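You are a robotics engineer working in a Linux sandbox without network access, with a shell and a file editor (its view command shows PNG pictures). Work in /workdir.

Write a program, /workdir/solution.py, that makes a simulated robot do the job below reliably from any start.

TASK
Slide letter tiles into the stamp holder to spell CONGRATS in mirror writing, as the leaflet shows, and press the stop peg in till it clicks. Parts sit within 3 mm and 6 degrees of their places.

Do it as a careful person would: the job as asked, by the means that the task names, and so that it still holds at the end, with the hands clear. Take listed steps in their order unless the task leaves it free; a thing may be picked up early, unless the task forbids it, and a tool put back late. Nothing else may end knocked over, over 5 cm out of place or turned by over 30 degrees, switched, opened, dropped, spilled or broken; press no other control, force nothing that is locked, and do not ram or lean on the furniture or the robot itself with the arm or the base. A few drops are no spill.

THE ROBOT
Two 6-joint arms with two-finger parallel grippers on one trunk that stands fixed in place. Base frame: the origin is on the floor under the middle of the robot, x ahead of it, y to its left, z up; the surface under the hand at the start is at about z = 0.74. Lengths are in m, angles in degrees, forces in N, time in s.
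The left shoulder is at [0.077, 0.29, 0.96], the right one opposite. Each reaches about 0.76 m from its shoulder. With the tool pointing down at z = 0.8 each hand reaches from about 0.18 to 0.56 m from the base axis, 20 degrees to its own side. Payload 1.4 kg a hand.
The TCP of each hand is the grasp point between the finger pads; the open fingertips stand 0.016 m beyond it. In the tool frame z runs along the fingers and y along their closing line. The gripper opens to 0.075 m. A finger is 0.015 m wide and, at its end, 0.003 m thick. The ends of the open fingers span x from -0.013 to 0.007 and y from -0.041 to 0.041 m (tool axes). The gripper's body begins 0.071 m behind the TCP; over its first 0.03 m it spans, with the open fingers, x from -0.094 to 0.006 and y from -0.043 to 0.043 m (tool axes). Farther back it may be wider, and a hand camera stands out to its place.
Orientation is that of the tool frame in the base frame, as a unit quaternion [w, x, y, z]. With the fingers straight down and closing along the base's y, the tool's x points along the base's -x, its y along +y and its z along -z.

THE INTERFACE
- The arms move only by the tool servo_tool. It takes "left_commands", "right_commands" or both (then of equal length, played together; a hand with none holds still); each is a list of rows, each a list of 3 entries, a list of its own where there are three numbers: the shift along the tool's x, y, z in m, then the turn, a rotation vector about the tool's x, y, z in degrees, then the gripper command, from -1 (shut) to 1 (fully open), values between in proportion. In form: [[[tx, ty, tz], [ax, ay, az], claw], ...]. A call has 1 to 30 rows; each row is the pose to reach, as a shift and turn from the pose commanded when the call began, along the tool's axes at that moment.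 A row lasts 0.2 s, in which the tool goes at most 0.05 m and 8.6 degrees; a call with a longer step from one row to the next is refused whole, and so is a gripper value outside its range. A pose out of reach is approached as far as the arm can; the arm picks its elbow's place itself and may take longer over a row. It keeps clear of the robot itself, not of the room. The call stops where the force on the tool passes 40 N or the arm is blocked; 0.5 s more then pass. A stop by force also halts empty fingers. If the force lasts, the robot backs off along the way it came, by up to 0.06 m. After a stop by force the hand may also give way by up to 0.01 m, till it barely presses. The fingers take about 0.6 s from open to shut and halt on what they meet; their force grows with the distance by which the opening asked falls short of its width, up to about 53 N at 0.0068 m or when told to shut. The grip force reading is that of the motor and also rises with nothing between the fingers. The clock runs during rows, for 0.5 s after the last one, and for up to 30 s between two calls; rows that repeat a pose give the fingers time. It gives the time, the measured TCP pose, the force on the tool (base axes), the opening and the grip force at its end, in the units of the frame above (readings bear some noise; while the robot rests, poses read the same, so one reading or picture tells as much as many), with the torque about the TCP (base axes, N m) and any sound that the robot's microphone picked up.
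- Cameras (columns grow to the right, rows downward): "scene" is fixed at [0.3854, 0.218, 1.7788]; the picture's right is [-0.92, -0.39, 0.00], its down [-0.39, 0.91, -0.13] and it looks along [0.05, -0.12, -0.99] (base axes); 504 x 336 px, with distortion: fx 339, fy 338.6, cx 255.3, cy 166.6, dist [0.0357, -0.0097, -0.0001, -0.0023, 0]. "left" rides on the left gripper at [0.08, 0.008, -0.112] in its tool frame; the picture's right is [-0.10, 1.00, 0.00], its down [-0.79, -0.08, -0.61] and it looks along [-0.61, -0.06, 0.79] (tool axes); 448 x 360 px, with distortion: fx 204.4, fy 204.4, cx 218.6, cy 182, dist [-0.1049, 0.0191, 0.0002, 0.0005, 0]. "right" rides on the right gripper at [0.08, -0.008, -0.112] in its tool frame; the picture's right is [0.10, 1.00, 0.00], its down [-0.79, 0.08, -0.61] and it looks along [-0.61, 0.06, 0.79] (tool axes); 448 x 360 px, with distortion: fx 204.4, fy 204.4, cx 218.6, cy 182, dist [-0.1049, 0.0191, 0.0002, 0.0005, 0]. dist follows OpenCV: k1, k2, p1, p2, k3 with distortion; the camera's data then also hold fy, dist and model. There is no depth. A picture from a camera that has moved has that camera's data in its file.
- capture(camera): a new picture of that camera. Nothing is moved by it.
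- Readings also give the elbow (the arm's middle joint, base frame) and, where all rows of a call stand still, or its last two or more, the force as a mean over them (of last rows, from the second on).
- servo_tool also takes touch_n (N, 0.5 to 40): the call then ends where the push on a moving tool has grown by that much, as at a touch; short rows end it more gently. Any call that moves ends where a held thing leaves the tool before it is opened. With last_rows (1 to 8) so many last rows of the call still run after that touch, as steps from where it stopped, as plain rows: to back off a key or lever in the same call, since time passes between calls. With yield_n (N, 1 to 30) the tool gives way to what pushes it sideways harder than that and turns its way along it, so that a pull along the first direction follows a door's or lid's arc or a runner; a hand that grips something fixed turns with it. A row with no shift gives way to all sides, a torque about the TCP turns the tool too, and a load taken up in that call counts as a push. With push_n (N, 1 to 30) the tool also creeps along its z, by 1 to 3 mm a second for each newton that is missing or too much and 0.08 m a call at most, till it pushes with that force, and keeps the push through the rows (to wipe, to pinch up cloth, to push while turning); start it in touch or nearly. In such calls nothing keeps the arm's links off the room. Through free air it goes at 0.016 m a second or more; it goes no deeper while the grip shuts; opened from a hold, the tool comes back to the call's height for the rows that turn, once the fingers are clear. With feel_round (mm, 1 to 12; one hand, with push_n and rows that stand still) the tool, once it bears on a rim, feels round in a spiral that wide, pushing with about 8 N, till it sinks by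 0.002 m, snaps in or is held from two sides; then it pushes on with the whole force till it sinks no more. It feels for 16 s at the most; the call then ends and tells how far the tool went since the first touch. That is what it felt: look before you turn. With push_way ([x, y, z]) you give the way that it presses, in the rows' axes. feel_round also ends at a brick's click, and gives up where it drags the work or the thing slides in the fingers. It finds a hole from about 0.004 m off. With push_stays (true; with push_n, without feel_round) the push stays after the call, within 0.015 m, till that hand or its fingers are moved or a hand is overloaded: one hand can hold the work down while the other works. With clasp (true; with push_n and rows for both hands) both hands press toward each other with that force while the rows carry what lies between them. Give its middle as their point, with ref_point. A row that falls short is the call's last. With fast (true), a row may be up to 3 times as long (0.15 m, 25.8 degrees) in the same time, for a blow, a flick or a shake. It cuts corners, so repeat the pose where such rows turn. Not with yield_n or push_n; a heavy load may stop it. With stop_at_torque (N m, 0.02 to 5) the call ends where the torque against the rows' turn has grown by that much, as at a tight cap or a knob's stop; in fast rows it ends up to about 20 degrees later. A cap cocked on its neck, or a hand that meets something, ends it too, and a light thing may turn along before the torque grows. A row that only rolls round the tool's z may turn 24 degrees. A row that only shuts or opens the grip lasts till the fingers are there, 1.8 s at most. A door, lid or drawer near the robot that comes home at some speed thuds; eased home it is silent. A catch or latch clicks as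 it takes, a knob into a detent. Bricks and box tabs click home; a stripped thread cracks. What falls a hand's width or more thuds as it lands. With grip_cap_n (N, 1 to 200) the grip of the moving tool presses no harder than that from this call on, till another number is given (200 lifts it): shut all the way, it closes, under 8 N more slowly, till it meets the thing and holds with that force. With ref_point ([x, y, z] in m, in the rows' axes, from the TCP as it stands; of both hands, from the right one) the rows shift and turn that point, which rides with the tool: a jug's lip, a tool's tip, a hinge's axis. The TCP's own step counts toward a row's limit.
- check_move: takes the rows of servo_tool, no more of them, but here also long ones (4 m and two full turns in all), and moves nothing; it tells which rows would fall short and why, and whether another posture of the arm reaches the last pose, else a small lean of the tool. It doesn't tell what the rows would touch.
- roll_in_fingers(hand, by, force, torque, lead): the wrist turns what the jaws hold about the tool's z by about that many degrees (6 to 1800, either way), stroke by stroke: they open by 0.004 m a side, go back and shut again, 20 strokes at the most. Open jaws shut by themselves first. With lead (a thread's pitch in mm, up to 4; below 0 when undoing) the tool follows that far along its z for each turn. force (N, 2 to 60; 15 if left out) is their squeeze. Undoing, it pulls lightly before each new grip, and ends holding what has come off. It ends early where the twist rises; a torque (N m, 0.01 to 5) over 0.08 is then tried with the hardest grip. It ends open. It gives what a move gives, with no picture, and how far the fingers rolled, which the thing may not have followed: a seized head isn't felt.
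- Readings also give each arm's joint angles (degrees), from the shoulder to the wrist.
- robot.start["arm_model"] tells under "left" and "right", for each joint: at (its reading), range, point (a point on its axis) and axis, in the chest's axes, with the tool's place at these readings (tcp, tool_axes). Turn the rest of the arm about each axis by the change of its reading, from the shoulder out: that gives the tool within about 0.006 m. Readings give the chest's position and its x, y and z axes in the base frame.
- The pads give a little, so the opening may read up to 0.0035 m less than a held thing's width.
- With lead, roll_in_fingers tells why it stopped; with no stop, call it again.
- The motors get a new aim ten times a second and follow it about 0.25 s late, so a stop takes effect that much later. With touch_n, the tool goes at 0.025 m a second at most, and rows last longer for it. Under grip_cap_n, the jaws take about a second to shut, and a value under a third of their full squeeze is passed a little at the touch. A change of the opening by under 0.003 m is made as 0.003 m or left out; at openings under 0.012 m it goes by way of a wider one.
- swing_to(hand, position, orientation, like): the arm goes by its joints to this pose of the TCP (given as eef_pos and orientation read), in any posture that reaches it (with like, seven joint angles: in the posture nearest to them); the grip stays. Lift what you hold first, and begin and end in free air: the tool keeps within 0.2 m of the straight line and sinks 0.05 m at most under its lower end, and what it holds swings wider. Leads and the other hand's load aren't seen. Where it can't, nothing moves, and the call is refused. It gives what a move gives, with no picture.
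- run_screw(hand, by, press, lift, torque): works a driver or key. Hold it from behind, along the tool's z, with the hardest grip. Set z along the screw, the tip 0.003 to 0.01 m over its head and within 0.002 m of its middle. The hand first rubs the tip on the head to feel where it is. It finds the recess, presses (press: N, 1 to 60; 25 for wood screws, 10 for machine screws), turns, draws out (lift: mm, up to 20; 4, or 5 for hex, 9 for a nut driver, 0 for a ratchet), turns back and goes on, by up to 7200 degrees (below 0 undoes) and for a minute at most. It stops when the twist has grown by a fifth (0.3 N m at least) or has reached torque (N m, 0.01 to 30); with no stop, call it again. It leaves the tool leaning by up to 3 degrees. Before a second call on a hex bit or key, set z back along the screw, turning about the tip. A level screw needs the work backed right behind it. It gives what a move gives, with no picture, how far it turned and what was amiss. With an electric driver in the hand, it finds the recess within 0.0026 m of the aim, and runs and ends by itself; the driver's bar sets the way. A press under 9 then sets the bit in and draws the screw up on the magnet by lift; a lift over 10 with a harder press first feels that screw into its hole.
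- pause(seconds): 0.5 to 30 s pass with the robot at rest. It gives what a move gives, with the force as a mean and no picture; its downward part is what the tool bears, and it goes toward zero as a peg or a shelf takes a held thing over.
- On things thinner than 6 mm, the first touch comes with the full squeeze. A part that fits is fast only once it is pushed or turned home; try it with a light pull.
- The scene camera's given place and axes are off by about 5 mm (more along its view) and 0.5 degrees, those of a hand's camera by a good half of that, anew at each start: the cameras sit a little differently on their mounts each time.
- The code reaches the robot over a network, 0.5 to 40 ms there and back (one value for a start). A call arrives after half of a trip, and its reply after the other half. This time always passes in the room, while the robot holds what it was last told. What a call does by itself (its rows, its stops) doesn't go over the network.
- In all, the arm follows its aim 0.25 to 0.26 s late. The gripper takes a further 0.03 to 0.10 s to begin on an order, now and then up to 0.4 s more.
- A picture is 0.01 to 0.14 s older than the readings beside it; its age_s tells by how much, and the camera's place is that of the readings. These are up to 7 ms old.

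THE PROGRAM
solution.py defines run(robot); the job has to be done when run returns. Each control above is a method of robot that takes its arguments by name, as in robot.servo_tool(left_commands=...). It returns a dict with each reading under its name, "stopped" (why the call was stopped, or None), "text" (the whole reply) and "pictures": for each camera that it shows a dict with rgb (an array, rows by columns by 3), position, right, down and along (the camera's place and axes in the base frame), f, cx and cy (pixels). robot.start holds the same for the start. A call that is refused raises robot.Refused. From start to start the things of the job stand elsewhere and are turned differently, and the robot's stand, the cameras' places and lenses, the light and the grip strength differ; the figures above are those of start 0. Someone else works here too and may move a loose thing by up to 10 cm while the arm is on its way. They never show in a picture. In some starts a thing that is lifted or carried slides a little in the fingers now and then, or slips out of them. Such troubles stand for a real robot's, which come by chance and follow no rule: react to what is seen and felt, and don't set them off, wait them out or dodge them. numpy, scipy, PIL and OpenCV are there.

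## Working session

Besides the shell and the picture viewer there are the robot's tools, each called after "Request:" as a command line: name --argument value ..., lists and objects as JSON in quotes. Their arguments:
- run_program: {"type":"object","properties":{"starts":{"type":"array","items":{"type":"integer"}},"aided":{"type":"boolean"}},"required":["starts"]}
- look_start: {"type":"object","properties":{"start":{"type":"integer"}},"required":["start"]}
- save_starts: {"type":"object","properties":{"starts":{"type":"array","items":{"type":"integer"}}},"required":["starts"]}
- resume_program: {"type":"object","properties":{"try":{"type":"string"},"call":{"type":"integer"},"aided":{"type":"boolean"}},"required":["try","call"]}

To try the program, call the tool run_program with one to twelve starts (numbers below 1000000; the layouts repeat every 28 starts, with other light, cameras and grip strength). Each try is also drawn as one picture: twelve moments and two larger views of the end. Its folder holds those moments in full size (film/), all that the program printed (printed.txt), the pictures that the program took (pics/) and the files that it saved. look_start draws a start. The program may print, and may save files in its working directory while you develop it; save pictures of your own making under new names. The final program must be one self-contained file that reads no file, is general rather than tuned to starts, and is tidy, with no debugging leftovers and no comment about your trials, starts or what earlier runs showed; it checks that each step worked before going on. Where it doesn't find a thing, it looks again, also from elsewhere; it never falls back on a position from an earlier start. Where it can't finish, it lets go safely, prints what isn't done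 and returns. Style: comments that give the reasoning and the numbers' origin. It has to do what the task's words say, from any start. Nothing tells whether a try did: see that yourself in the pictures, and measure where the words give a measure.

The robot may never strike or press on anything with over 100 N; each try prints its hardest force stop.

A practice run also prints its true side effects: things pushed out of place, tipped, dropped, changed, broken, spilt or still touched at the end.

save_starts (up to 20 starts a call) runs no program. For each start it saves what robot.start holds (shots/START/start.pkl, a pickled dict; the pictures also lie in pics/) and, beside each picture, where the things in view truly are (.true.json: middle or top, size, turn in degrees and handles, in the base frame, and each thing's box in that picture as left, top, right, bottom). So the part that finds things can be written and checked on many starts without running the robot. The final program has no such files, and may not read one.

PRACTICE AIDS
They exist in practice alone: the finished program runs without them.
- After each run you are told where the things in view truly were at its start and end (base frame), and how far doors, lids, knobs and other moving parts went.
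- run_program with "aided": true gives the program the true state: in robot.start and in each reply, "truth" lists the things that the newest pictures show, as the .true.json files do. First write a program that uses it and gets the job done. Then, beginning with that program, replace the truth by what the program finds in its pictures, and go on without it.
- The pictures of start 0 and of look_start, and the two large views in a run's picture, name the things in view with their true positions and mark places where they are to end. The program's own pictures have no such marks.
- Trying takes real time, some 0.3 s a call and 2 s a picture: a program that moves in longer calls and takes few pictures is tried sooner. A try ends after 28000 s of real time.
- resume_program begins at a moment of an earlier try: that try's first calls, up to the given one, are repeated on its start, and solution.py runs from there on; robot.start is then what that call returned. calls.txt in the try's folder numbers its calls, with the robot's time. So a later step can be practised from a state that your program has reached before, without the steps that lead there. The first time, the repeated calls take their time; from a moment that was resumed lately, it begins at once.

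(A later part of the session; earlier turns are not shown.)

```bash
cd /workdir; wc -l dev/parts/*.py dev/wrap.py; cat dev/parts/a_geom.py dev/parts/b_shapes.py
```

```text
  158 dev/parts/a_geom.py
  164 dev/parts/b_shapes.py
  157 dev/parts/c_picture.py
  400 dev/parts/d_world.py
  347 dev/parts/e_plan.py
   96 dev/parts/f_arm.py
  505 dev/parts/g_job.py
   64 dev/wrap.py
 1891 total
"""Set CONGRATS in mirror writing in the stamp holder and lock it with the stop peg.

The arms are soft and read their pose wrongly by degrees, while a tile fits the holder
with under 2 mm to spare. So one Kalman filter (World) learns the arms' errors and the
things' places together from the hand cameras, and every step is aimed, and afterwards
checked, by a picture.

Lengths are in mm and angles in degrees. The room frame is the base frame, but with
z counted from the table top.
"""
import contextlib
import itertools

import cv2
import numpy as np
from scipy import ndimage
from scipy.spatial import ConvexHull
from scipy.spatial.transform import Rotation

# ---------------------------------------------------------------------------- poses

X, Y, Z = np.eye(3)
TABLE = 740 * Z


def frame(position=(0, 0, 0), rotation=(0, 0, 0)):
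    """4 x 4 poses from positions and rotation vectors; leading axes broadcast."""
    p, r = np.broadcast_arrays(np.asarray(position, float), np.asarray(rotation, float))
    pose = np.zeros(p.shape[:-1] + (4, 4))
    turned = Rotation.from_rotvec(np.radians(r.reshape(-1, 3))).as_matrix()
    pose[..., :3, :3] = turned.reshape(p.shape + (3,))
    pose[..., :3, 3] = p
    pose[..., 3, 3] = 1
    return pose


def turn(axis, angle):
    return frame(rotation=np.multiply.outer(angle, axis))


def twist(pose):
    """The position and rotation vector of poses, as six numbers."""
    r = Rotation.from_matrix(pose[..., :3, :3].reshape(-1, 3, 3)).as_rotvec(degrees=True)
    return np.concatenate([pose[..., :3, 3], r.reshape(pose.shape[:-2] + (3,))], -1)


def apply(pose, points):
    """The points (n x 3) as each of the poses places them."""
    return points @ np.swapaxes(pose[..., :3, :3], -1, -2) + pose[..., None, :3, 3]


def heading(pose):
    return np.degrees(np.arctan2(pose[..., 1, 0], pose[..., 0, 0]))


def norm(v):
    return np.linalg.norm(v, axis=-1)


def unit(v):
    return v / np.maximum(norm(v), 1e-9)[..., None]


inv = np.linalg.inv


def hanging(position, yaw, tilt=0, lean=0):
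    """Tool poses with the fingers down and the camera looking towards yaw.

    tilt swings the fingertips towards yaw, about their closing line; lean sideways.
    """
    return frame(position) @ turn(Z, yaw) @ turn(-Y, tilt) @ turn(X, lean) @ turn(Y, 180)


# ----------------------------------------------------------------------- kinematics

# The chain of robot.start["arm_model"], restated with all joints at zero: turntable,
# shoulder, elbow, wrist pitch, wrist yaw, roll. The limits leave room for friction.
SIDE = {"left": 1, "right": -1}
LINKS = np.array([(0, 0, 0), (20, 0, 0), (0, 0, 264), (-60, 0, 245), (0, 0, 74), (0, 0, 0)])
AXES = np.array([Z, Y, Y, Y, X, Z])
TCP = np.array([44, 0, 166.3])
LOW = np.array([-100, -40, 21, -84, -60, -114])
HIGH = np.array([100, 112, 165, 84, 60, 114])
# Rough masses (kg) and mass centres of the links. Only their proportions count: what
# a given load does to a joint is learned on the way.
MASSES = np.array([0, 1.5, 1.0, 0.45, 0.4, 0.7])
CENTRES = np.array([(0, 0, 0), (0, 0, 132), (-30, 0, 122), (0, 0, 52), (0, 0, 0), (5, 0, 60)])


def shoulder(hand):
    return np.array([60, 300 * SIDE[hand], 220.0])


def chain(hand, q):
    """The frames of the six joints and of the tool."""
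    frames = [frame(shoulder(hand))]
    for link, axis, angle in zip(LINKS, AXES, np.moveaxis(q, -1, 0)):
        frames.append(frames[-1] @ frame(link, np.multiply.outer(angle, axis)))
    return np.stack(frames[1:] + [frames[-1] @ frame(TCP)], -3)


def forward(hand, q):
    return chain(hand, q)[..., -1, :, :]


def backward(hand, pose, straightest):
    """Elbow-up joint angles. With the elbow at its straightest, the pose may fall short."""
    wrist = pose[..., :3, 3] - pose[..., :3, :3] @ TCP - shoulder(hand)
    table = np.degrees(np.arctan2(wrist[..., 1], wrist[..., 0]))
    m = turn(-Z, table) @ pose
    pitch = np.arctan2(m[..., 0, 2], m[..., 2, 2]) % (2 * np.pi)
    out = norm(wrist[..., :2]) - LINKS[1, 0] - LINKS[4, 2] * np.sin(pitch)
    up = wrist[..., 2] - LINKS[4, 2] * np.cos(pitch)
    upper, fore = norm(LINKS[2:4])
    crank = np.arctan2(-LINKS[3, 0], LINKS[3, 2])
    bend = np.arccos(np.clip((out**2 + up**2 - upper**2 - fore**2) / (2 * upper * fore), -1, 1))
    bend = np.maximum(bend, np.radians(straightest) - crank)
    lift = np.arctan2(out, up) - np.arctan2(fore * np.sin(bend), upper + fore * np.cos(bend))
    elbow = bend + crank
    yaw, roll = -np.arcsin(np.clip(m[..., 1, 2], -1, 1)), np.arctan2(m[..., 1, 0], m[..., 1, 1])
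    return np.stack([table, *np.degrees([lift, elbow, pitch - lift - elbow, yaw, roll])], -1)


def slack(q):
    """How far the joint nearest to its limit is from it."""
    return np.minimum(q - LOW, HIGH - q).min(-1)


def load(q):
    """The torque (N m) that the arm's weight puts on each joint."""
    frames = chain("left", q)[..., :6, :3, :]
    centres = np.einsum("...jab,jb->...ja", frames[..., :3], CENTRES) + frames[..., 3]
    moment = np.flip(np.cumsum(np.flip(MASSES[:, None] * centres, -2), -2), -2)
    moment -= np.cumsum(MASSES[::-1])[::-1, None] * frames[..., 3]
    return np.einsum("...ja,...jab,jb->...j", np.cross(moment, -9.81e-3 * Z), frames[..., :3], AXES)


def jacobian(hand, q, point):
    """How a frame fixed to the tool moves, in its own axes, per degree of each joint."""
    poses = forward(hand, q + np.vstack([np.zeros(6), 0.01 * np.eye(6)])) @ point
    return twist(inv(poses[0]) @ poses[1:]).T / 0.01


def room(position):
    return 1000 * np.array(position) - TABLE


def read_joints(hand, reply):
    """The joint angles read to 0.1 degrees only, so the finer TCP reading is blended in."""
    j, s = reply[hand + "_joint angles"], -SIDE[hand]
    q = np.array([s * j[0], j[1], j[3], j[4], s * (j[5] - 90), s * j[6]])
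    tool = forward(hand, q)
    moves = tool[:3, :3] @ jacobian(hand, q, np.eye(4))[:3]
    miss = room(reply[hand + "_eef_pos"]) - tool[:3, 3]
    return q + moves.T @ np.linalg.solve(moves @ moves.T + 3 * np.eye(3), miss)


# --------------------------------------------------------------------------- shapes
# All sizes were measured in calibrated close-ups. Each thing's origin is the middle of
# its underside.


def combinations(*ranges):
    return np.array(list(itertools.product(*ranges)), float).T


def box(x0, x1, y0, y1, z0, z1):
    return combinations((x0, x1), (y0, y1), (z0, z1)).T


def level(outline, z):
    return np.array([(x, y, z) for x, y in outline], float)


def prism(outline, z0, z1):
    return np.vstack([level(outline, z0), level(outline, z1)])


def arc(x, y, rx, ry, start=0, end=360):
    angles = np.radians(np.linspace(start, end, round(abs(end - start) / 22.5) + 1))
    return [(x + rx * np.cos(a), y + ry * np.sin(a)) for a in angles]


def bevelled(x, y):
    """A rectangle's closed outline, with 1 mm off its corners."""
    side = [(x, 1 - y), (x, y - 1), (x - 1, y), (1 - x, y)]
    return side + [(-a, -b) for a, b in side] + side[:1]


def wires(outline, z0, z1):
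    """All edges of the prism over a closed outline."""
    low, high = level(outline, z0), level(outline, z1)
    return [low, high, *zip(low[1:], high[1:])]


def pieces(lines, length):
    """Cut polylines into pieces of about this length; gives their middles and spans."""
    middles, spans = [], []
    for a, b in (pair for line in lines for pair in zip(line, line[1:])):
        a, span = np.array(a, float), np.subtract(b, a)
        n = max(1, round(norm(span) / length))
        middles += [a + span * (i + 0.5) / n for i in range(n)]
        spans += [span / n] * n
    return np.array(middles), np.array(spans)


class Solid:
    """A union of convex parts, each given by its corners."""

    def __init__(self, *parts):
        faces = [np.unique(ConvexHull(part).equations.round(5), axis=0) for part in parts]
        self.corners = np.vstack(parts)
        self.faces = np.vstack(faces)
        self.firsts = np.cumsum([0] + [len(f) for f in faces[:-1]])

    def heights(self, points):
        return points @ self.faces[:, :3].T + self.faces[:, 3]

    def distance(self, points):
        """Negative inside; outside never more than the true distance."""
        return np.maximum.reduceat(self.heights(points), self.firsts, -1).min(-1)

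    def entry(self, eye, points, swell=0.0):
        """Where the rays from the eye (0) through the points (1) enter; inf if never."""
        a, b = self.heights(eye) - swell, self.heights(points) - swell
        t = a / np.where(a == b, -1e-9, a - b)
        enter = np.maximum.reduceat(np.where(a > b, t, -np.inf), self.firsts, -1)
        leave = np.minimum.reduceat(np.where(a > b, np.inf, t), self.firsts, -1)
        return np.where((enter < leave) & (leave > 0), enter, np.inf).min(-1)


# A tile is a pink cube on a foot that stands out along y, with a dark letter on top.
HALF, TILE_TOP, FOOT_Y, FOOT_TOP, LETTER_Z = 11, 20.4, 16, 3.4, 21.75
BODY, FOOT = bevelled(HALF, HALF), bevelled(HALF, FOOT_Y)
TILE = Solid(prism(BODY, 0.3, TILE_TOP), prism(FOOT, 0.3, FOOT_TOP))
TILE_EDGES = pieces(wires(BODY, 0.3, TILE_TOP) + wires(FOOT, 0.3, FOOT_TOP), 5)
TILE_RIM = pieces([level(BODY, TILE_TOP)], 5)
# The middle lines of the letters, mirrored as on the tiles, upright along y. E and Y
# are spare tiles: they are known so as not to be taken for others.
STROKE = 2.6
HALF_S = [(-5.4, 5.3), (-3, 7.1), (0, 7.6), (3.2, 7.1), (5.8, 5), (6.2, 2.6), (4.2, 0.5), (0, 0)]
GLYPHS = {
    "S": [HALF_S, [(-x, -y) for x, y in HALF_S]],
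    "T": [[(-6.6, 7.4), (6.6, 7.4)], [(0, 7.4), (0, -7.4)]],
    "A": [[(-7, -7.4), (-0.4, 7.4), (0.4, 7.4), (7, -7.4)], [(-5, -3.3), (5, -3.3)]],
    "R": [[(5.3, -7.4), (5.3, 7.5), *arc(-1.5, 3.6, 4.2, 3.9, 90, 270), (5.3, -0.3)],
          [(-1, -1), (-6, -7.4)]],
    "G": [[*arc(0.3, 0, 6.7, 7.5, 135, -178), (-0.2, -0.3)]],
    "N": [[(-6, 7.4), (-6, -7.4)], [(-5.3, -7.4), (5.3, 7.4)], [(6, 7.4), (6, -7.4)]],
    "O": [arc(0, 0, 6.7, 7.5)],
    "C": [arc(-0.3, 0, 6.7, 7.5, -135, 135)],
    "E": [[(-5, 7.5), (5.3, 7.5), (5.3, -7.5), (-5, -7.5)], [(5.3, 0), (-3.3, 0)]],
    "Y": [[(-6.3, 7.4), (0, -0.5), (6.3, 7.4)], [(0, -0.5), (0, -7.4)]],
}
GLYPH_LINES = {letter: pieces([level(line, LETTER_Z) for line in lines], 3)
               for letter, lines in GLYPHS.items()}
REVERSIBLE = "SNO"  # these look the same upside down
WORD = "CONGRATS"[::-1]  # the leaflet's order: the S goes in first, to the closed end

# The holder is a T slot along x, closed at -x. At +x its lips are cut away, which leaves
# a flared bay for loading, with the peg's hole in its floor.
END, FLANK, FLOOR, WALL_TOP, LIP_TOP = 111, 29, 14, 18.1, 21
STOP, SLOT, LIP_END, THROAT, MOUTH, HOLE = -101.2, 11.7, 73.1, 16.4, 18.5, 87.1
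LIP = [(STOP, SLOT), (67.6, SLOT), (LIP_END, 14.5), (LIP_END, FLANK), (-END, FLANK)]
WALL = [(LIP_END, FLANK), (LIP_END, THROAT), (END, MOUTH), (END, FLANK), (LIP_END, FLANK)]
MIRROR = np.array([1, -1, 1])
HALF_PARTS = [prism(LIP, WALL_TOP, LIP_TOP), prism(WALL, 0, WALL_TOP),
              box(-END, LIP_END, THROAT, FLANK, 0, WALL_TOP)]
HALF_LINES = [level([(STOP, 0), *LIP, (-END, 0)], LIP_TOP), level(LIP[:2], WALL_TOP),
              level(WALL, WALL_TOP), level([*WALL[1:3], (END, 0)], FLOOR),
              level([(-END, 0), (-END, FLANK), (END, FLANK), (END, 0)], 0),
              level([(STOP, 0), (STOP, SLOT)], FLOOR), prism([(END, MOUTH)], FLOOR, WALL_TOP),
              prism([(END, FLANK)], 0, WALL_TOP), prism([(-END, FLANK)], 0, LIP_TOP)]
HOLDER = Solid(box(-END, END, -FLANK, FLANK, 0, FLOOR), box(-END, STOP, -FLANK, FLANK, 0, LIP_TOP),
               *HALF_PARTS, *(part * MIRROR for part in HALF_PARTS))
HOLDER_EDGES = pieces([*HALF_LINES, *(line * MIRROR for line in HALF_LINES),
                       level(arc(HOLE, 0, 5.5, 5.5), FLOOR)], 9)

PLACES = {name: -90 + 21.9 * i for i, name in enumerate(WORD)}  # shoulder to shoulder
ROW = Solid(box(-END, END, -HALF, HALF, FLOOR, FLOOR + TILE_TOP))  # the room for tiles

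# The peg is a teal knob on a pin; it stands in a wooden block as high as the holder's floor.
PIN, KNOB, PEG_TOP = 8, 11, 29
PEG = Solid(prism(arc(0, 0, KNOB, KNOB), PIN, PEG_TOP), prism(arc(0, 0, 4, 4), 0, PIN))
PEG_EDGES = pieces(wires(arc(0, 0, KNOB, KNOB), PIN, PEG_TOP), 6)
BLOCK = Solid(prism(arc(0, 0, 29, 29), 0, FLOOR))  # 40 mm square, turned any way

SOLIDS = {"holder": HOLDER, "peg": PEG, **dict.fromkeys(GLYPHS, TILE)}
EDGES = {"holder": HOLDER_EDGES, "peg": PEG_EDGES, **dict.fromkeys(GLYPHS, TILE_EDGES)}

CORE = combinations((-7, 0, 7), (-7, 0, 7), (11, 17)).T  # well inside a tile, and the knob too

PINCH = 14 * Z  # about where the jaws hold a thing
TIP = 16  # the fingertips stand this far beyond the TCP
FULL_WIDTH = 75


def finger(width):
    """A wedge that thickens outwards and away from the camera, in tool axes."""
    y = width / 2
    return np.vstack([box(-4, 6, y, y + 3, TIP, TIP), box(-55, 6, y, y + 28, -60, -60)])


def ribs(width, count):
    """This many points along each long edge of both fingers."""
    points = np.linspace(*np.split(finger(width), 2), count).reshape(-1, 3)
    return np.unique(np.vstack([points, points * MIRROR]), axis=0)


def gripper(width):
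    """The fingers at this opening, their slides, the body and its motor."""
    y = width / 2 + 30
    return [finger(width), finger(width) * MIRROR, box(-60, 6, -y, y, -72, -58),
            box(-94, 6, -43, 43, -102, -68), box(-76, -12, -32, 32, -200, -100)]


# The plate that the arms stand on overhangs the table and hides what lies near it.
PLATE = Solid(box(-200, 182, -600, 600, 60, 107))
CAMERA = Rotation.from_rotvec([0, -0.65, 0]).apply(box(-17, 17, -26, 26, -17, 17)) + (88, 0, -122)
```

```bash
cd /workdir; cat dev/parts/g_job.py
```

```text
# -------------------------------------------------------------------------- the job

# Views for the left hand (x, y, z, yaw, tilt, lean); the right one's mirror them. They keep
# high and near the robot, and turn the wrist every way, which brings out the arm's errors.
SURVEY = [(270, 190, 160, 0, -5, 0), (330, 170, 130, 70, 5, -15), (400, 130, 125, -5, 18, 0),
          (400, 60, 115, 60, 0, -22), (410, -10, 115, -115, 0, 22), (310, 80, 110, -30, -20, 0),
          (290, -30, 150, -75, 5, 5), (400, -50, 150, -30, 15, -15)]
SUBSETS = [list(some) for n in range(1, 5) for some in itertools.combinations(range(6), n)]
LEAST_STEP = np.array([0.15, 0.45, 0.45, 0.45, 0.45, 0.45])  # of a joint that breaks loose


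class Job:
    def __init__(self, robot):
        self.robot, self.world = robot, World(robot.start)
        self.plan = Planner(self.world)
        self.arms = {hand: Arm(robot, hand) for hand in SIDE}
        self.pictures, self.done, self.lost, self.taken_from = [], set(), {}, {}
        self.holder_lost, self.upset, self.jammed = True, False, None
        self.home, self.draws = None, 0

    # ---- moving

    def tool(self, arm):
        return self.world.tool(arm.hand, arm.q, arm.aim)

    def glide(self, arm, tool, step=10):
        arm.follow(self.plan.line(arm.hand, arm.q, tool, step))

    def rise(self, arm, height=28):
        self.glide(arm, raised(self.tool(arm), height))

    def travel(self, arm, tool):
        arm.follow(self.plan.route(arm.hand, arm.q, tool, max(arm.width, arm.opening)))

    def fold(self, arm, q):
        """Go straight by the joints; only for ways high above the table."""
        arm.follow(np.linspace(arm.q, q, int(np.abs(q - arm.q).max() / 5) + 3)[1:])

    def park(self, arm):
        """Fold an arm up over its own foot, out of the other's way."""
        if not arm.parked:
            q = np.array([10.0 * SIDE[arm.hand], -15, 85, 80, 0, 0])
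            if self.plan.wall:
                self.travel(arm, self.world.tool(arm.hand, q))
            else:
                self.fold(arm, q)
            arm.swing(q)
            arm.parked = True

    def use(self, hand):
        self.park(self.arms["left" if hand == "right" else "right"])
        return self.arms[hand]

    def settle(self, arm, goal, point, tolerance):
        """Nudge a frame that rides on the tool to the goal; tells whether it was there already.

        The joints stick and slip, so only those few are moved that help the most.
        """
        extra = np.zeros(6)
        for nudges in range(8):
            miss = twist(inv(self.tool(arm) @ point) @ goal) / tolerance
            if np.abs(miss).max() < 1:
                break
            moves = jacobian(arm.hand, arm.q, point) / np.reshape(tolerance, (6, 1))
            steps = np.zeros((len(SUBSETS), 6))
            for step, some in zip(steps, SUBSETS):
                best = np.linalg.lstsq(moves[:, some], miss, rcond=None)[0]
                step[some] = np.sign(best) * np.maximum(np.abs(best), LEAST_STEP[some])
            scatter = (steps != 0) @ (LEAST_STEP / 3 * norm(moves.T)) ** 2
            step = steps[np.argmin(norm(miss - steps @ moves.T) ** 2 + scatter)]
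            before = arm.q
            arm.nudge(step, extra)
            extra = np.where(np.abs(arm.q - before) < 0.08, extra + 0.2 * (step != 0), 0)
        return nudges == 0

    def press(self, arm, point, most):
        """Bear down at a frame on the tool, ever harder up to this force (N), till it clicks.

        Each joint is commanded ahead by its share of the load, so nothing pushes sideways.
        """
        q = arm.q
        moves = (self.tool(arm) @ point)[:3, :3] @ jacobian(arm.hand, q, point)[:3]
        per_newton = np.degrees(-moves[2] / 1000) / STIFFNESS
        for force in range(6, most + 1, 3):
            aim = q + force * per_newton + arm.lead(q, np.clip(force * per_newton, -1, 1))
            arm.send([*np.linspace(arm.aim, aim, 4)[1:], aim])
            if arm.clicked:
                break
        arm.send([*np.linspace(arm.aim, arm.q, 6)[1:], arm.q])

    # ---- looking

    def snap(self, arm):
        arm.rest()
        reply = self.robot.capture(camera=arm.hand)
        arm.listen(reply)
        self.pictures.append(Picture(reply["pictures"][arm.hand], arm.hand, arm.q, arm.aim, arm.width))
        return self.world.update(self.pictures[-1])

    def confirm(self, arm, *names):
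        """Take a picture, and make sure that it shows these things where they should be."""
        shares = self.snap(arm)
        for name in names:
            if shares.get(name, 0) < SEEN:
                if name == "holder":
                    self.holder_lost = True
                elif self.world.carrier(name) != arm.hand:
                    self.lose(name, self.world.pose(name))
                raise Trouble(f"{name} is not where it should be")

    def lose(self, name, pose):
        self.plan.vacated.append(pose[:3, 3])
        self.lost[name] = len(self.pictures), pose[None, :2, 3]
        del self.world.places[name]

    def survey(self):
        """Look the table over with both hands, and find the holder and the wall."""
        world, plan, first = self.world, self.plan, len(self.pictures)
        if "holder" in world.places:
            believed = world.pose("holder")
            world.shake("holder", 60, 20)
        for hand, s in SIDE.items():
            arm = self.use(hand)
            arm.opening = 0
            self.park(arm)
            for view in SURVEY:  # after a failure, the views are varied
                view = view + min(plan.doubt, 1) * plan.random.uniform(-1, 1, 6) * (25, 25, 0, 15, 0, 0)
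                x, y, z, yaw, tilt, lean = view * (1, s, 1, s, 1, s)
                self.fold(arm, backward(hand, hanging((x, y, z), yaw, tilt, lean), LOW[2]))
                self.snap(arm)
        pictures = self.pictures[first:]
        self.holder_lost = world.find_holder(pictures) < SEEN
        for picture in pictures:
            world.update(picture)
        plan.wall = world.find_wall(pictures, [*plan.ground(), (60, 380), (60, -380)])
        if self.holder_lost:
            raise Trouble("the holder was not found")
        if self.home is None or norm((world.pose("holder") - believed)[:3, 3]) > 20:
            self.home, self.draws = world.pose("holder"), 2

    def search(self, name):
        """Look, view by view, at what has not been seen well since the thing went missing."""
        world, plan = self.world, self.plan
        since, around = self.lost.get(name, (0, plan.ground()))
        spots = combinations(range(135, 790, 30), range(-495, 500, 30), [10]).T
        weights = np.exp(-norm(spots[:, None, :2] - around).min(1) / 100)
        for _ in range(10):
            for p in self.pictures[since:]:
                weights *= 1 - plan.sight(p, world.tool(p.hand, p.q, p.aim)[None], spots)[0]
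            since = len(self.pictures)
            last = {picture.hand: picture for picture in self.pictures}
            _, hand, tool = max((plan.view(p, spots, weights) for p in last.values()), key=lambda view: view[0])
            arm = self.use(hand)
            self.travel(arm, tool)
            self.snap(arm)
            if not world.carrier(name) and world.find_in_holder(self.pictures[-1], name) < SEEN:
                del world.places[name]
            if world.carrier(name):
                return self.confirm(arm, name)
        self.lost[name] = since, plan.ground()
        raise Trouble(f"{name} was not found")

    # ---- handling

    def clasp(self, arm, name, hold):
        """Bring the open hand round a thing and shut it; False if the thing has been moved."""
        world = self.world
        tool = world.pose(name) @ hold
        self.travel(arm, raised(tool, 30))
        self.confirm(arm, name)
        now = world.pose(name) @ hold
        if norm((now - tool)[:3, 3]) > 15 or np.isinf(self.plan.cost(arm.hand, now[None], NARROW, [name], 0)):
            return False
        foot = frame((*hold[:2, 3], 0))  # the part of it under the hand
        self.settle(arm, raised(world.pose(name), 30) @ foot, inv(hold) @ foot, (3, 3, 8, 3, 3, 4))
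        self.glide(arm, world.pose(name) @ hold, 5)
        for _ in range(3):
            self.confirm(arm, name)
            if self.settle(arm, world.pose(name) @ foot, inv(hold) @ foot, (2, 2, 1.5, 2, 2, 3)):
                break
        arm.grip(0)
        return True

    def draw(self, goal):
        """Draw the holder along the table by its flanks."""
        world, (hand, hold) = self.world, self.plan.haul(goal)
        arm = self.use(hand)
        arm.opening = FULL_WIDTH
        if not self.clasp(arm, "holder", hold) or abs(arm.width - 2 * FLANK) > 6:
            raise Trouble("the fingers missed the holder")
        # It drags with some 14 N, so the command has to run far ahead of the soft arm.
        hold = inv(world.pose("holder")) @ self.tool(arm)
        for _ in range(25):
            pose = self.tool(arm) @ inv(hold)
            if norm((pose - goal)[:2, 3]) < 4:
                break
            way = (goal - pose)[:3, 3]
            ahead = frame(-unit(way) * max(norm(way) - 40, 0)) @ goal @ hold
            arm.send(np.linspace(arm.aim, arm.aim + (world.joints(hand, ahead) - arm.q) / 2, 4)[1:])
        arm.send(np.linspace(arm.aim, arm.q, 4))
        arm.grip(FULL_WIDTH)
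        self.plan.vacated.extend(apply(world.pose("holder"), HOLDER.corners))
        world.put("holder", frame((*pose[:2, 3], 0), heading(pose) * Z), flat(4, 2))
        self.rise(arm, 35)
        self.confirm(arm, "holder")

    def make_handy(self):
        """If the holder stands too far off or too near the wall, draw it to a better place."""
        self.draws -= 1
        goal = self.plan.handier()
        if goal is not None:
            self.draw(goal)
        self.draws = 0

    def restore(self):
        """Bring the holder back, since nothing may end over 50 mm from where it stood."""
        way = (self.home - self.world.pose("holder"))[:3, 3]
        if norm(way) < 40:
            return self.done.add("holder")
        for short in (0, 15, 30):
            goal = frame(-short * unit(way)) @ self.home
            if self.plan.haul(goal):
                return self.draw(goal)
        raise Trouble("the holder cannot be put back")

    def take(self, name):
        """Pick a thing up; a tile that no grip can reach is dragged nearer instead."""
        world, plan = self.world, self.plan
        choice = plan.grip(name)
        if not choice:
            return self.drag(name)
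        arm, hold = self.use(choice[0]), choice[1]
        roomy = plan.clearance((world.pose(name) @ hold)[None], WIDE + 8, skip=[name])[0] > 3
        arm.opening = WIDE if roomy else NARROW
        if not self.clasp(arm, name, hold):
            return None
        pose = world.pose(name)
        if not 17 < arm.width < 26:
            self.lose(name, pose)
            raise Trouble(f"the fingers missed {name}")
        if name == "peg":  # being round, it counts as square to the jaws
            pose = pose @ turn(Z, heading(inv(pose) @ self.tool(arm) @ turn(Y, 180)))
        plan.vacated.append(pose[:3, 3])
        if world.carrier(name) == "room":
            self.taken_from[name] = pose
        # The jaws centre it and square it up, about all but their closing line.
        local = inv(self.tool(arm)) @ pose
        local[1, 3] = 0
        local = local @ frame(rotation=np.degrees(np.cross(local[1, :3], np.round(local[1, :3]))))
        world.put(name, local, np.full(6, 0.4), arm.hand)
        world.shake(name, 1, 1)
        self.rise(arm)
        self.confirm(arm, name)

    def alight(self, name, spot, way):
        """Bring the shut fingertips just over a spot on a thing, given in the room.

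        Gives the arm and its pose on the spot; None if the thing has been moved.
        """
        world = self.world
        hand, tool = self.plan.poise(name, spot, way)
        arm, hold = self.use(hand), inv(world.pose(name)) @ tool
        blind = self.plan.blind(hand, np.array([tool, tool @ BACK]), name).any()
        arm.opening = WIDE
        self.travel(arm, self.plan.overlook(hand, arm.q, name) if blind else tool @ BACK)
        self.confirm(arm, name)
        if norm((world.pose(name) @ hold - tool)[:3, 3]) > 15:
            return None, None
        tips = inv(tool) @ frame(spot)
        arm.grip(0)
        if blind:
            self.travel(arm, world.pose(name) @ hold @ BACK)
        self.glide(arm, raised(world.pose(name), 6) @ hold, 5)
        for _ in range(2):
            self.confirm(arm, *([] if blind else [name]))
            goal = raised(world.pose(name), 6) @ hold @ tips
            if self.settle(arm, goal, tips, (1.5, 1.5, 3, 3, 3, 3)):
                break
        return arm, world.pose(name) @ hold

    def drag(self, name):
        """Drag a tile by its top. Pressed a little behind its middle, it does not tip."""
        way = self.plan.way_in(name)
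        spot = self.world.pose(name)[:3, 3] + LETTER_Z * Z - 4 * unit(way)
        arm, tool = self.alight(name, spot, way)
        if arm:
            self.glide(arm, raised(tool, -8), 4)
            self.glide(arm, frame(way) @ raised(tool, -8), 6)
            self.rise(arm, 40)
            self.lose(name, frame(way) @ self.world.pose(name))
            arm.grip(WIDE)
            self.snap(arm)

    def put_down(self, arm, name, pose):
        """Lower a held thing onto a pose in the room, and leave it there."""
        world = self.world
        self.glide(arm, raised(pose, -3) @ inv(world.local(name)), 5)
        now = world.pose(name, self.tool(arm))
        arm.grip(NARROW)
        world.put(name, frame((*now[:2, 3], pose[2, 3]), heading(now) * Z), flat(2, 2))
        self.rise(arm)

    def stand_down(self, arm, name):
        """Stand a held tile where the next grip can seat it."""
        pose = self.plan.stopover(arm.hand, name)
        self.travel(arm, raised(pose, 25) @ inv(self.world.local(name)))
        self.confirm(arm, name)
        if self.plan.room_at(pose[None, :3, 3], [name])[0] > 26:  # nothing has turned up there
            self.put_down(arm, name, pose)
            self.confirm(arm, name)

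    def seat(self, name):
        """Bring a held thing over its seat and put it in."""
        world, arm = self.world, self.use(self.world.carrier(name))
        costs = self.plan.seating(arm.hand, name, inv(world.local(name))[None], 0)
        if np.isinf(costs).all():  # not with this grip
            return self.put_back(arm, name) if name == "peg" else self.stand_down(arm, name)
        seat = self.plan.seats(name)[costs.argmin()]

        def goal(z, x=0):
            return world.pose("holder") @ frame((x, 0, z)) @ seat

        def tool(z, x=0):
            return goal(z, x) @ inv(world.local(name))

        # It is lined up 4 mm above the hole's rim, or the bay's walls. The knob passes
        # the last tile by under 2 mm, so it comes down a little farther off.
        above, aside, tolerance = ((PIN + 4, 4, (0.8, 0.8, 2, 1.5, 1.5, 10)) if name == "peg"
                                   else (8, 0, (2, 0.7, 2, 1.5, 1.5, 1.5)))
        self.travel(arm, tool(above + 22, aside))
        self.confirm(arm, "holder", name)
        for _ in range(3):
            self.glide(arm, tool(above, aside), 6)
            for _ in range(4):
                self.confirm(arm, "holder", name)
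                if self.settle(arm, goal(above), world.local(name), tolerance):
                    break
            for each in self.arms.values():  # only a click from now on counts
                each.clicked = False
            self.glide(arm, tool(PIN - 5 if name == "peg" else -2), 3)
            x, y, z = self.felt(arm, name)
            if name == "peg":
                if np.hypot(x - HOLE, y) < 1.8:
                    # Pressed harder, the hand would tip and jam the pin in its hole.
                    self.press(arm, world.local(name), 15)
                    if self.felt(arm, name)[2] < FLOOR - 2 or arm.clicked:
                        return self.let_go(arm, name, seat, (0.2, 0.2, 3, 0, 0, 0))
            elif z > WALL_TOP - 1.5:
                world.touch(name, arm.hand, arm.q, arm.aim, WALL_TOP)
            elif x < END - 2 and abs(y) < 3.5:
                pose = frame((x - SET_X) * X) @ seat
                return self.let_go(arm, name, pose, (1.5, 0.7, 0, 0, 0, 2))
        raise Trouble(f"{name} did not go into its seat")

    def felt(self, arm, name):
        """Look at a held thing that has touched the holder; gives its place there."""
        self.world.shake(name, 0.5, 1)
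        self.world.shake("holder", 0.3, 0.2)
        self.confirm(arm, "holder", name)
        return (inv(self.world.pose("holder")) @ self.world.pose(name, self.tool(arm)))[:3, 3]

    def let_go(self, arm, name, pose, spread):
        """Leave a thing at a pose in the holder."""
        arm.grip(NARROW)
        self.world.put(name, pose, spread, "holder")
        self.rise(arm)
        self.confirm(arm, name)

    def lock(self, name):
        """Press the peg, which stands in its hole, with the fingertips till it clicks."""
        if not any(arm.clicked for arm in self.arms.values()):
            spot = self.world.pose(name)[:3, 3] + PEG_TOP * Z
            arm, tool = self.alight(name, spot, 0 * Z)
            if not arm:
                return
            self.glide(arm, raised(tool, -3), 3)
            self.press(arm, inv(tool) @ frame(spot), 42)
            self.rise(arm, 35)
            arm.grip(WIDE)
            self.world.loosen(name, (0, 0, 3, 0, 0, 0))
            self.confirm(arm, name)
            if not arm.clicked:
                raise Trouble("the peg did not click")
        self.done.add(name)

    def slide(self, name):
        """Push a tile along the slot, up against the stop or the tile before it."""
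        world = self.world
        hand, pusher = self.plan.push(name)
        arm = self.use(hand)

        def goal(x, z=0):
            return world.pose("holder") @ frame((x, 0, FLOOR + z))

        arm.opening = WIDE
        self.travel(arm, goal(world.local(name)[0, 3] + RUN_UP, 30) @ pusher)
        self.confirm(arm, "holder", name)
        arm.grip(0)
        x = world.local(name)[0, 3] + RUN_UP
        self.glide(arm, goal(x, 16) @ pusher, 6)
        self.settle(arm, goal(x, 16), inv(pusher), (3, 2.5, 4, 4, 4, 5))
        self.glide(arm, goal(x) @ pusher, 6)
        # The soft arm turns 25 mm into about 10 N, too little to shift the holder if
        # the tile jams; 18 mm past its place press it home.
        before = np.inf
        while x < before - 3:
            self.glide(arm, goal(max(x - 25, PLACES[name] - 18)) @ pusher, 8)
            before, x = x, (inv(world.pose("holder")) @ self.tool(arm) @ inv(pusher))[0, 3]
        world.put(name, frame((max(x, PLACES[name]), 0, FLOOR)), (3, 0.5, 0, 0, 0, 1), "holder")
        world.shake("holder", 1, 0.5)
        self.glide(arm, goal(x + 6) @ pusher, 6)
        self.rise(arm, 35)
        arm.opening = WIDE
        self.travel(arm, self.plan.overlook(hand, arm.q, name))
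        self.confirm(arm, "holder")
        world.find_in_holder(self.pictures[-1], name)
        self.confirm(arm, name)
        x = world.local(name)[0, 3]
        if x > LIP_END + HALF - 2:  # not yet under the lips, so it can be lifted out
            self.jammed = name
        if x > PLACES[name] + min(1.5 + self.plan.doubt, 3):
            raise Trouble(f"{name} stopped short of its place")
        # From now on its letter helps to place the holder.
        world.put(name, frame((PLACES[name], 0, FLOOR)), (0.5, 0.5, 0, 0, 0, 0.5), "holder")
        self.done.add(name)

    def recover(self):
        """Lift the working hand clear, and find out whether it still holds its thing."""
        self.upset = False
        for arm in self.arms.values():
            if arm.parked:
                continue
            arm.rest()
            name = self.world.held(arm.hand)
            if name and not (arm.opening == 0 and 15 < arm.width < 34):
                self.lose(name, self.world.pose(name, self.tool(arm)))
            elif name:
                self.world.shake(name, 4, 10)
            if not self.world.held(arm.hand) and arm.opening == 0 and arm.width > 5:
                arm.grip(min(arm.width + 16, FULL_WIDTH))
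            self.rise(arm, np.clip(85 - self.tool(arm)[2, 3], 0, 45))
            arm.swing(arm.q)
            self.snap(arm)

    def put_back(self, arm, name):
        """Take a held thing back to where it stood."""
        self.travel(arm, raised(self.taken_from[name], 25) @ inv(self.world.local(name)))
        self.put_down(arm, name, self.taken_from[name])

    # ---- the order of things

    def advance(self, name):
        """Take the next step towards having a thing in its place."""
        carrier = self.world.carrier(name)
        if self.upset:
            self.recover()
        elif self.holder_lost:
            self.survey()
        elif name == "holder":
            self.restore()
        elif carrier in SIDE:
            self.seat(name)
        elif self.draws:
            self.make_handy()
        elif carrier is None:
            self.search(name)
        elif carrier == "room" or name == self.jammed:
            self.jammed = None
            self.take(name)
        elif name == "peg":
            self.lock(name)
        else:
            self.slide(name)

    def finish(self, name):
        """Work on a thing till it is in its place, or till eight steps have failed."""
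        self.plan.doubt = 0
        for _ in range(40):
            try:
                self.advance(name)
            except Trouble as trouble:
                print(trouble)
                self.plan.doubt, self.upset = self.plan.doubt + 0.5, True
            if name in self.done or self.plan.doubt >= 4:
                break
        return name in self.done

    def run(self):
        parts = [*WORD, "peg", "holder"]
        if not all(self.finish(name) for name in parts):
            print("Not done:", ", ".join(name for name in parts if name not in self.done))
        if self.upset:
            with contextlib.suppress(Trouble):
                self.recover()
        for hand in SIDE:
            with contextlib.suppress(Trouble):
                if self.world.held(hand):
                    self.put_back(self.use(hand), self.world.held(hand))
        for arm in self.arms.values():
            with contextlib.suppress(Trouble):
                self.park(arm)


def run(robot):
    Job(robot).run()
```

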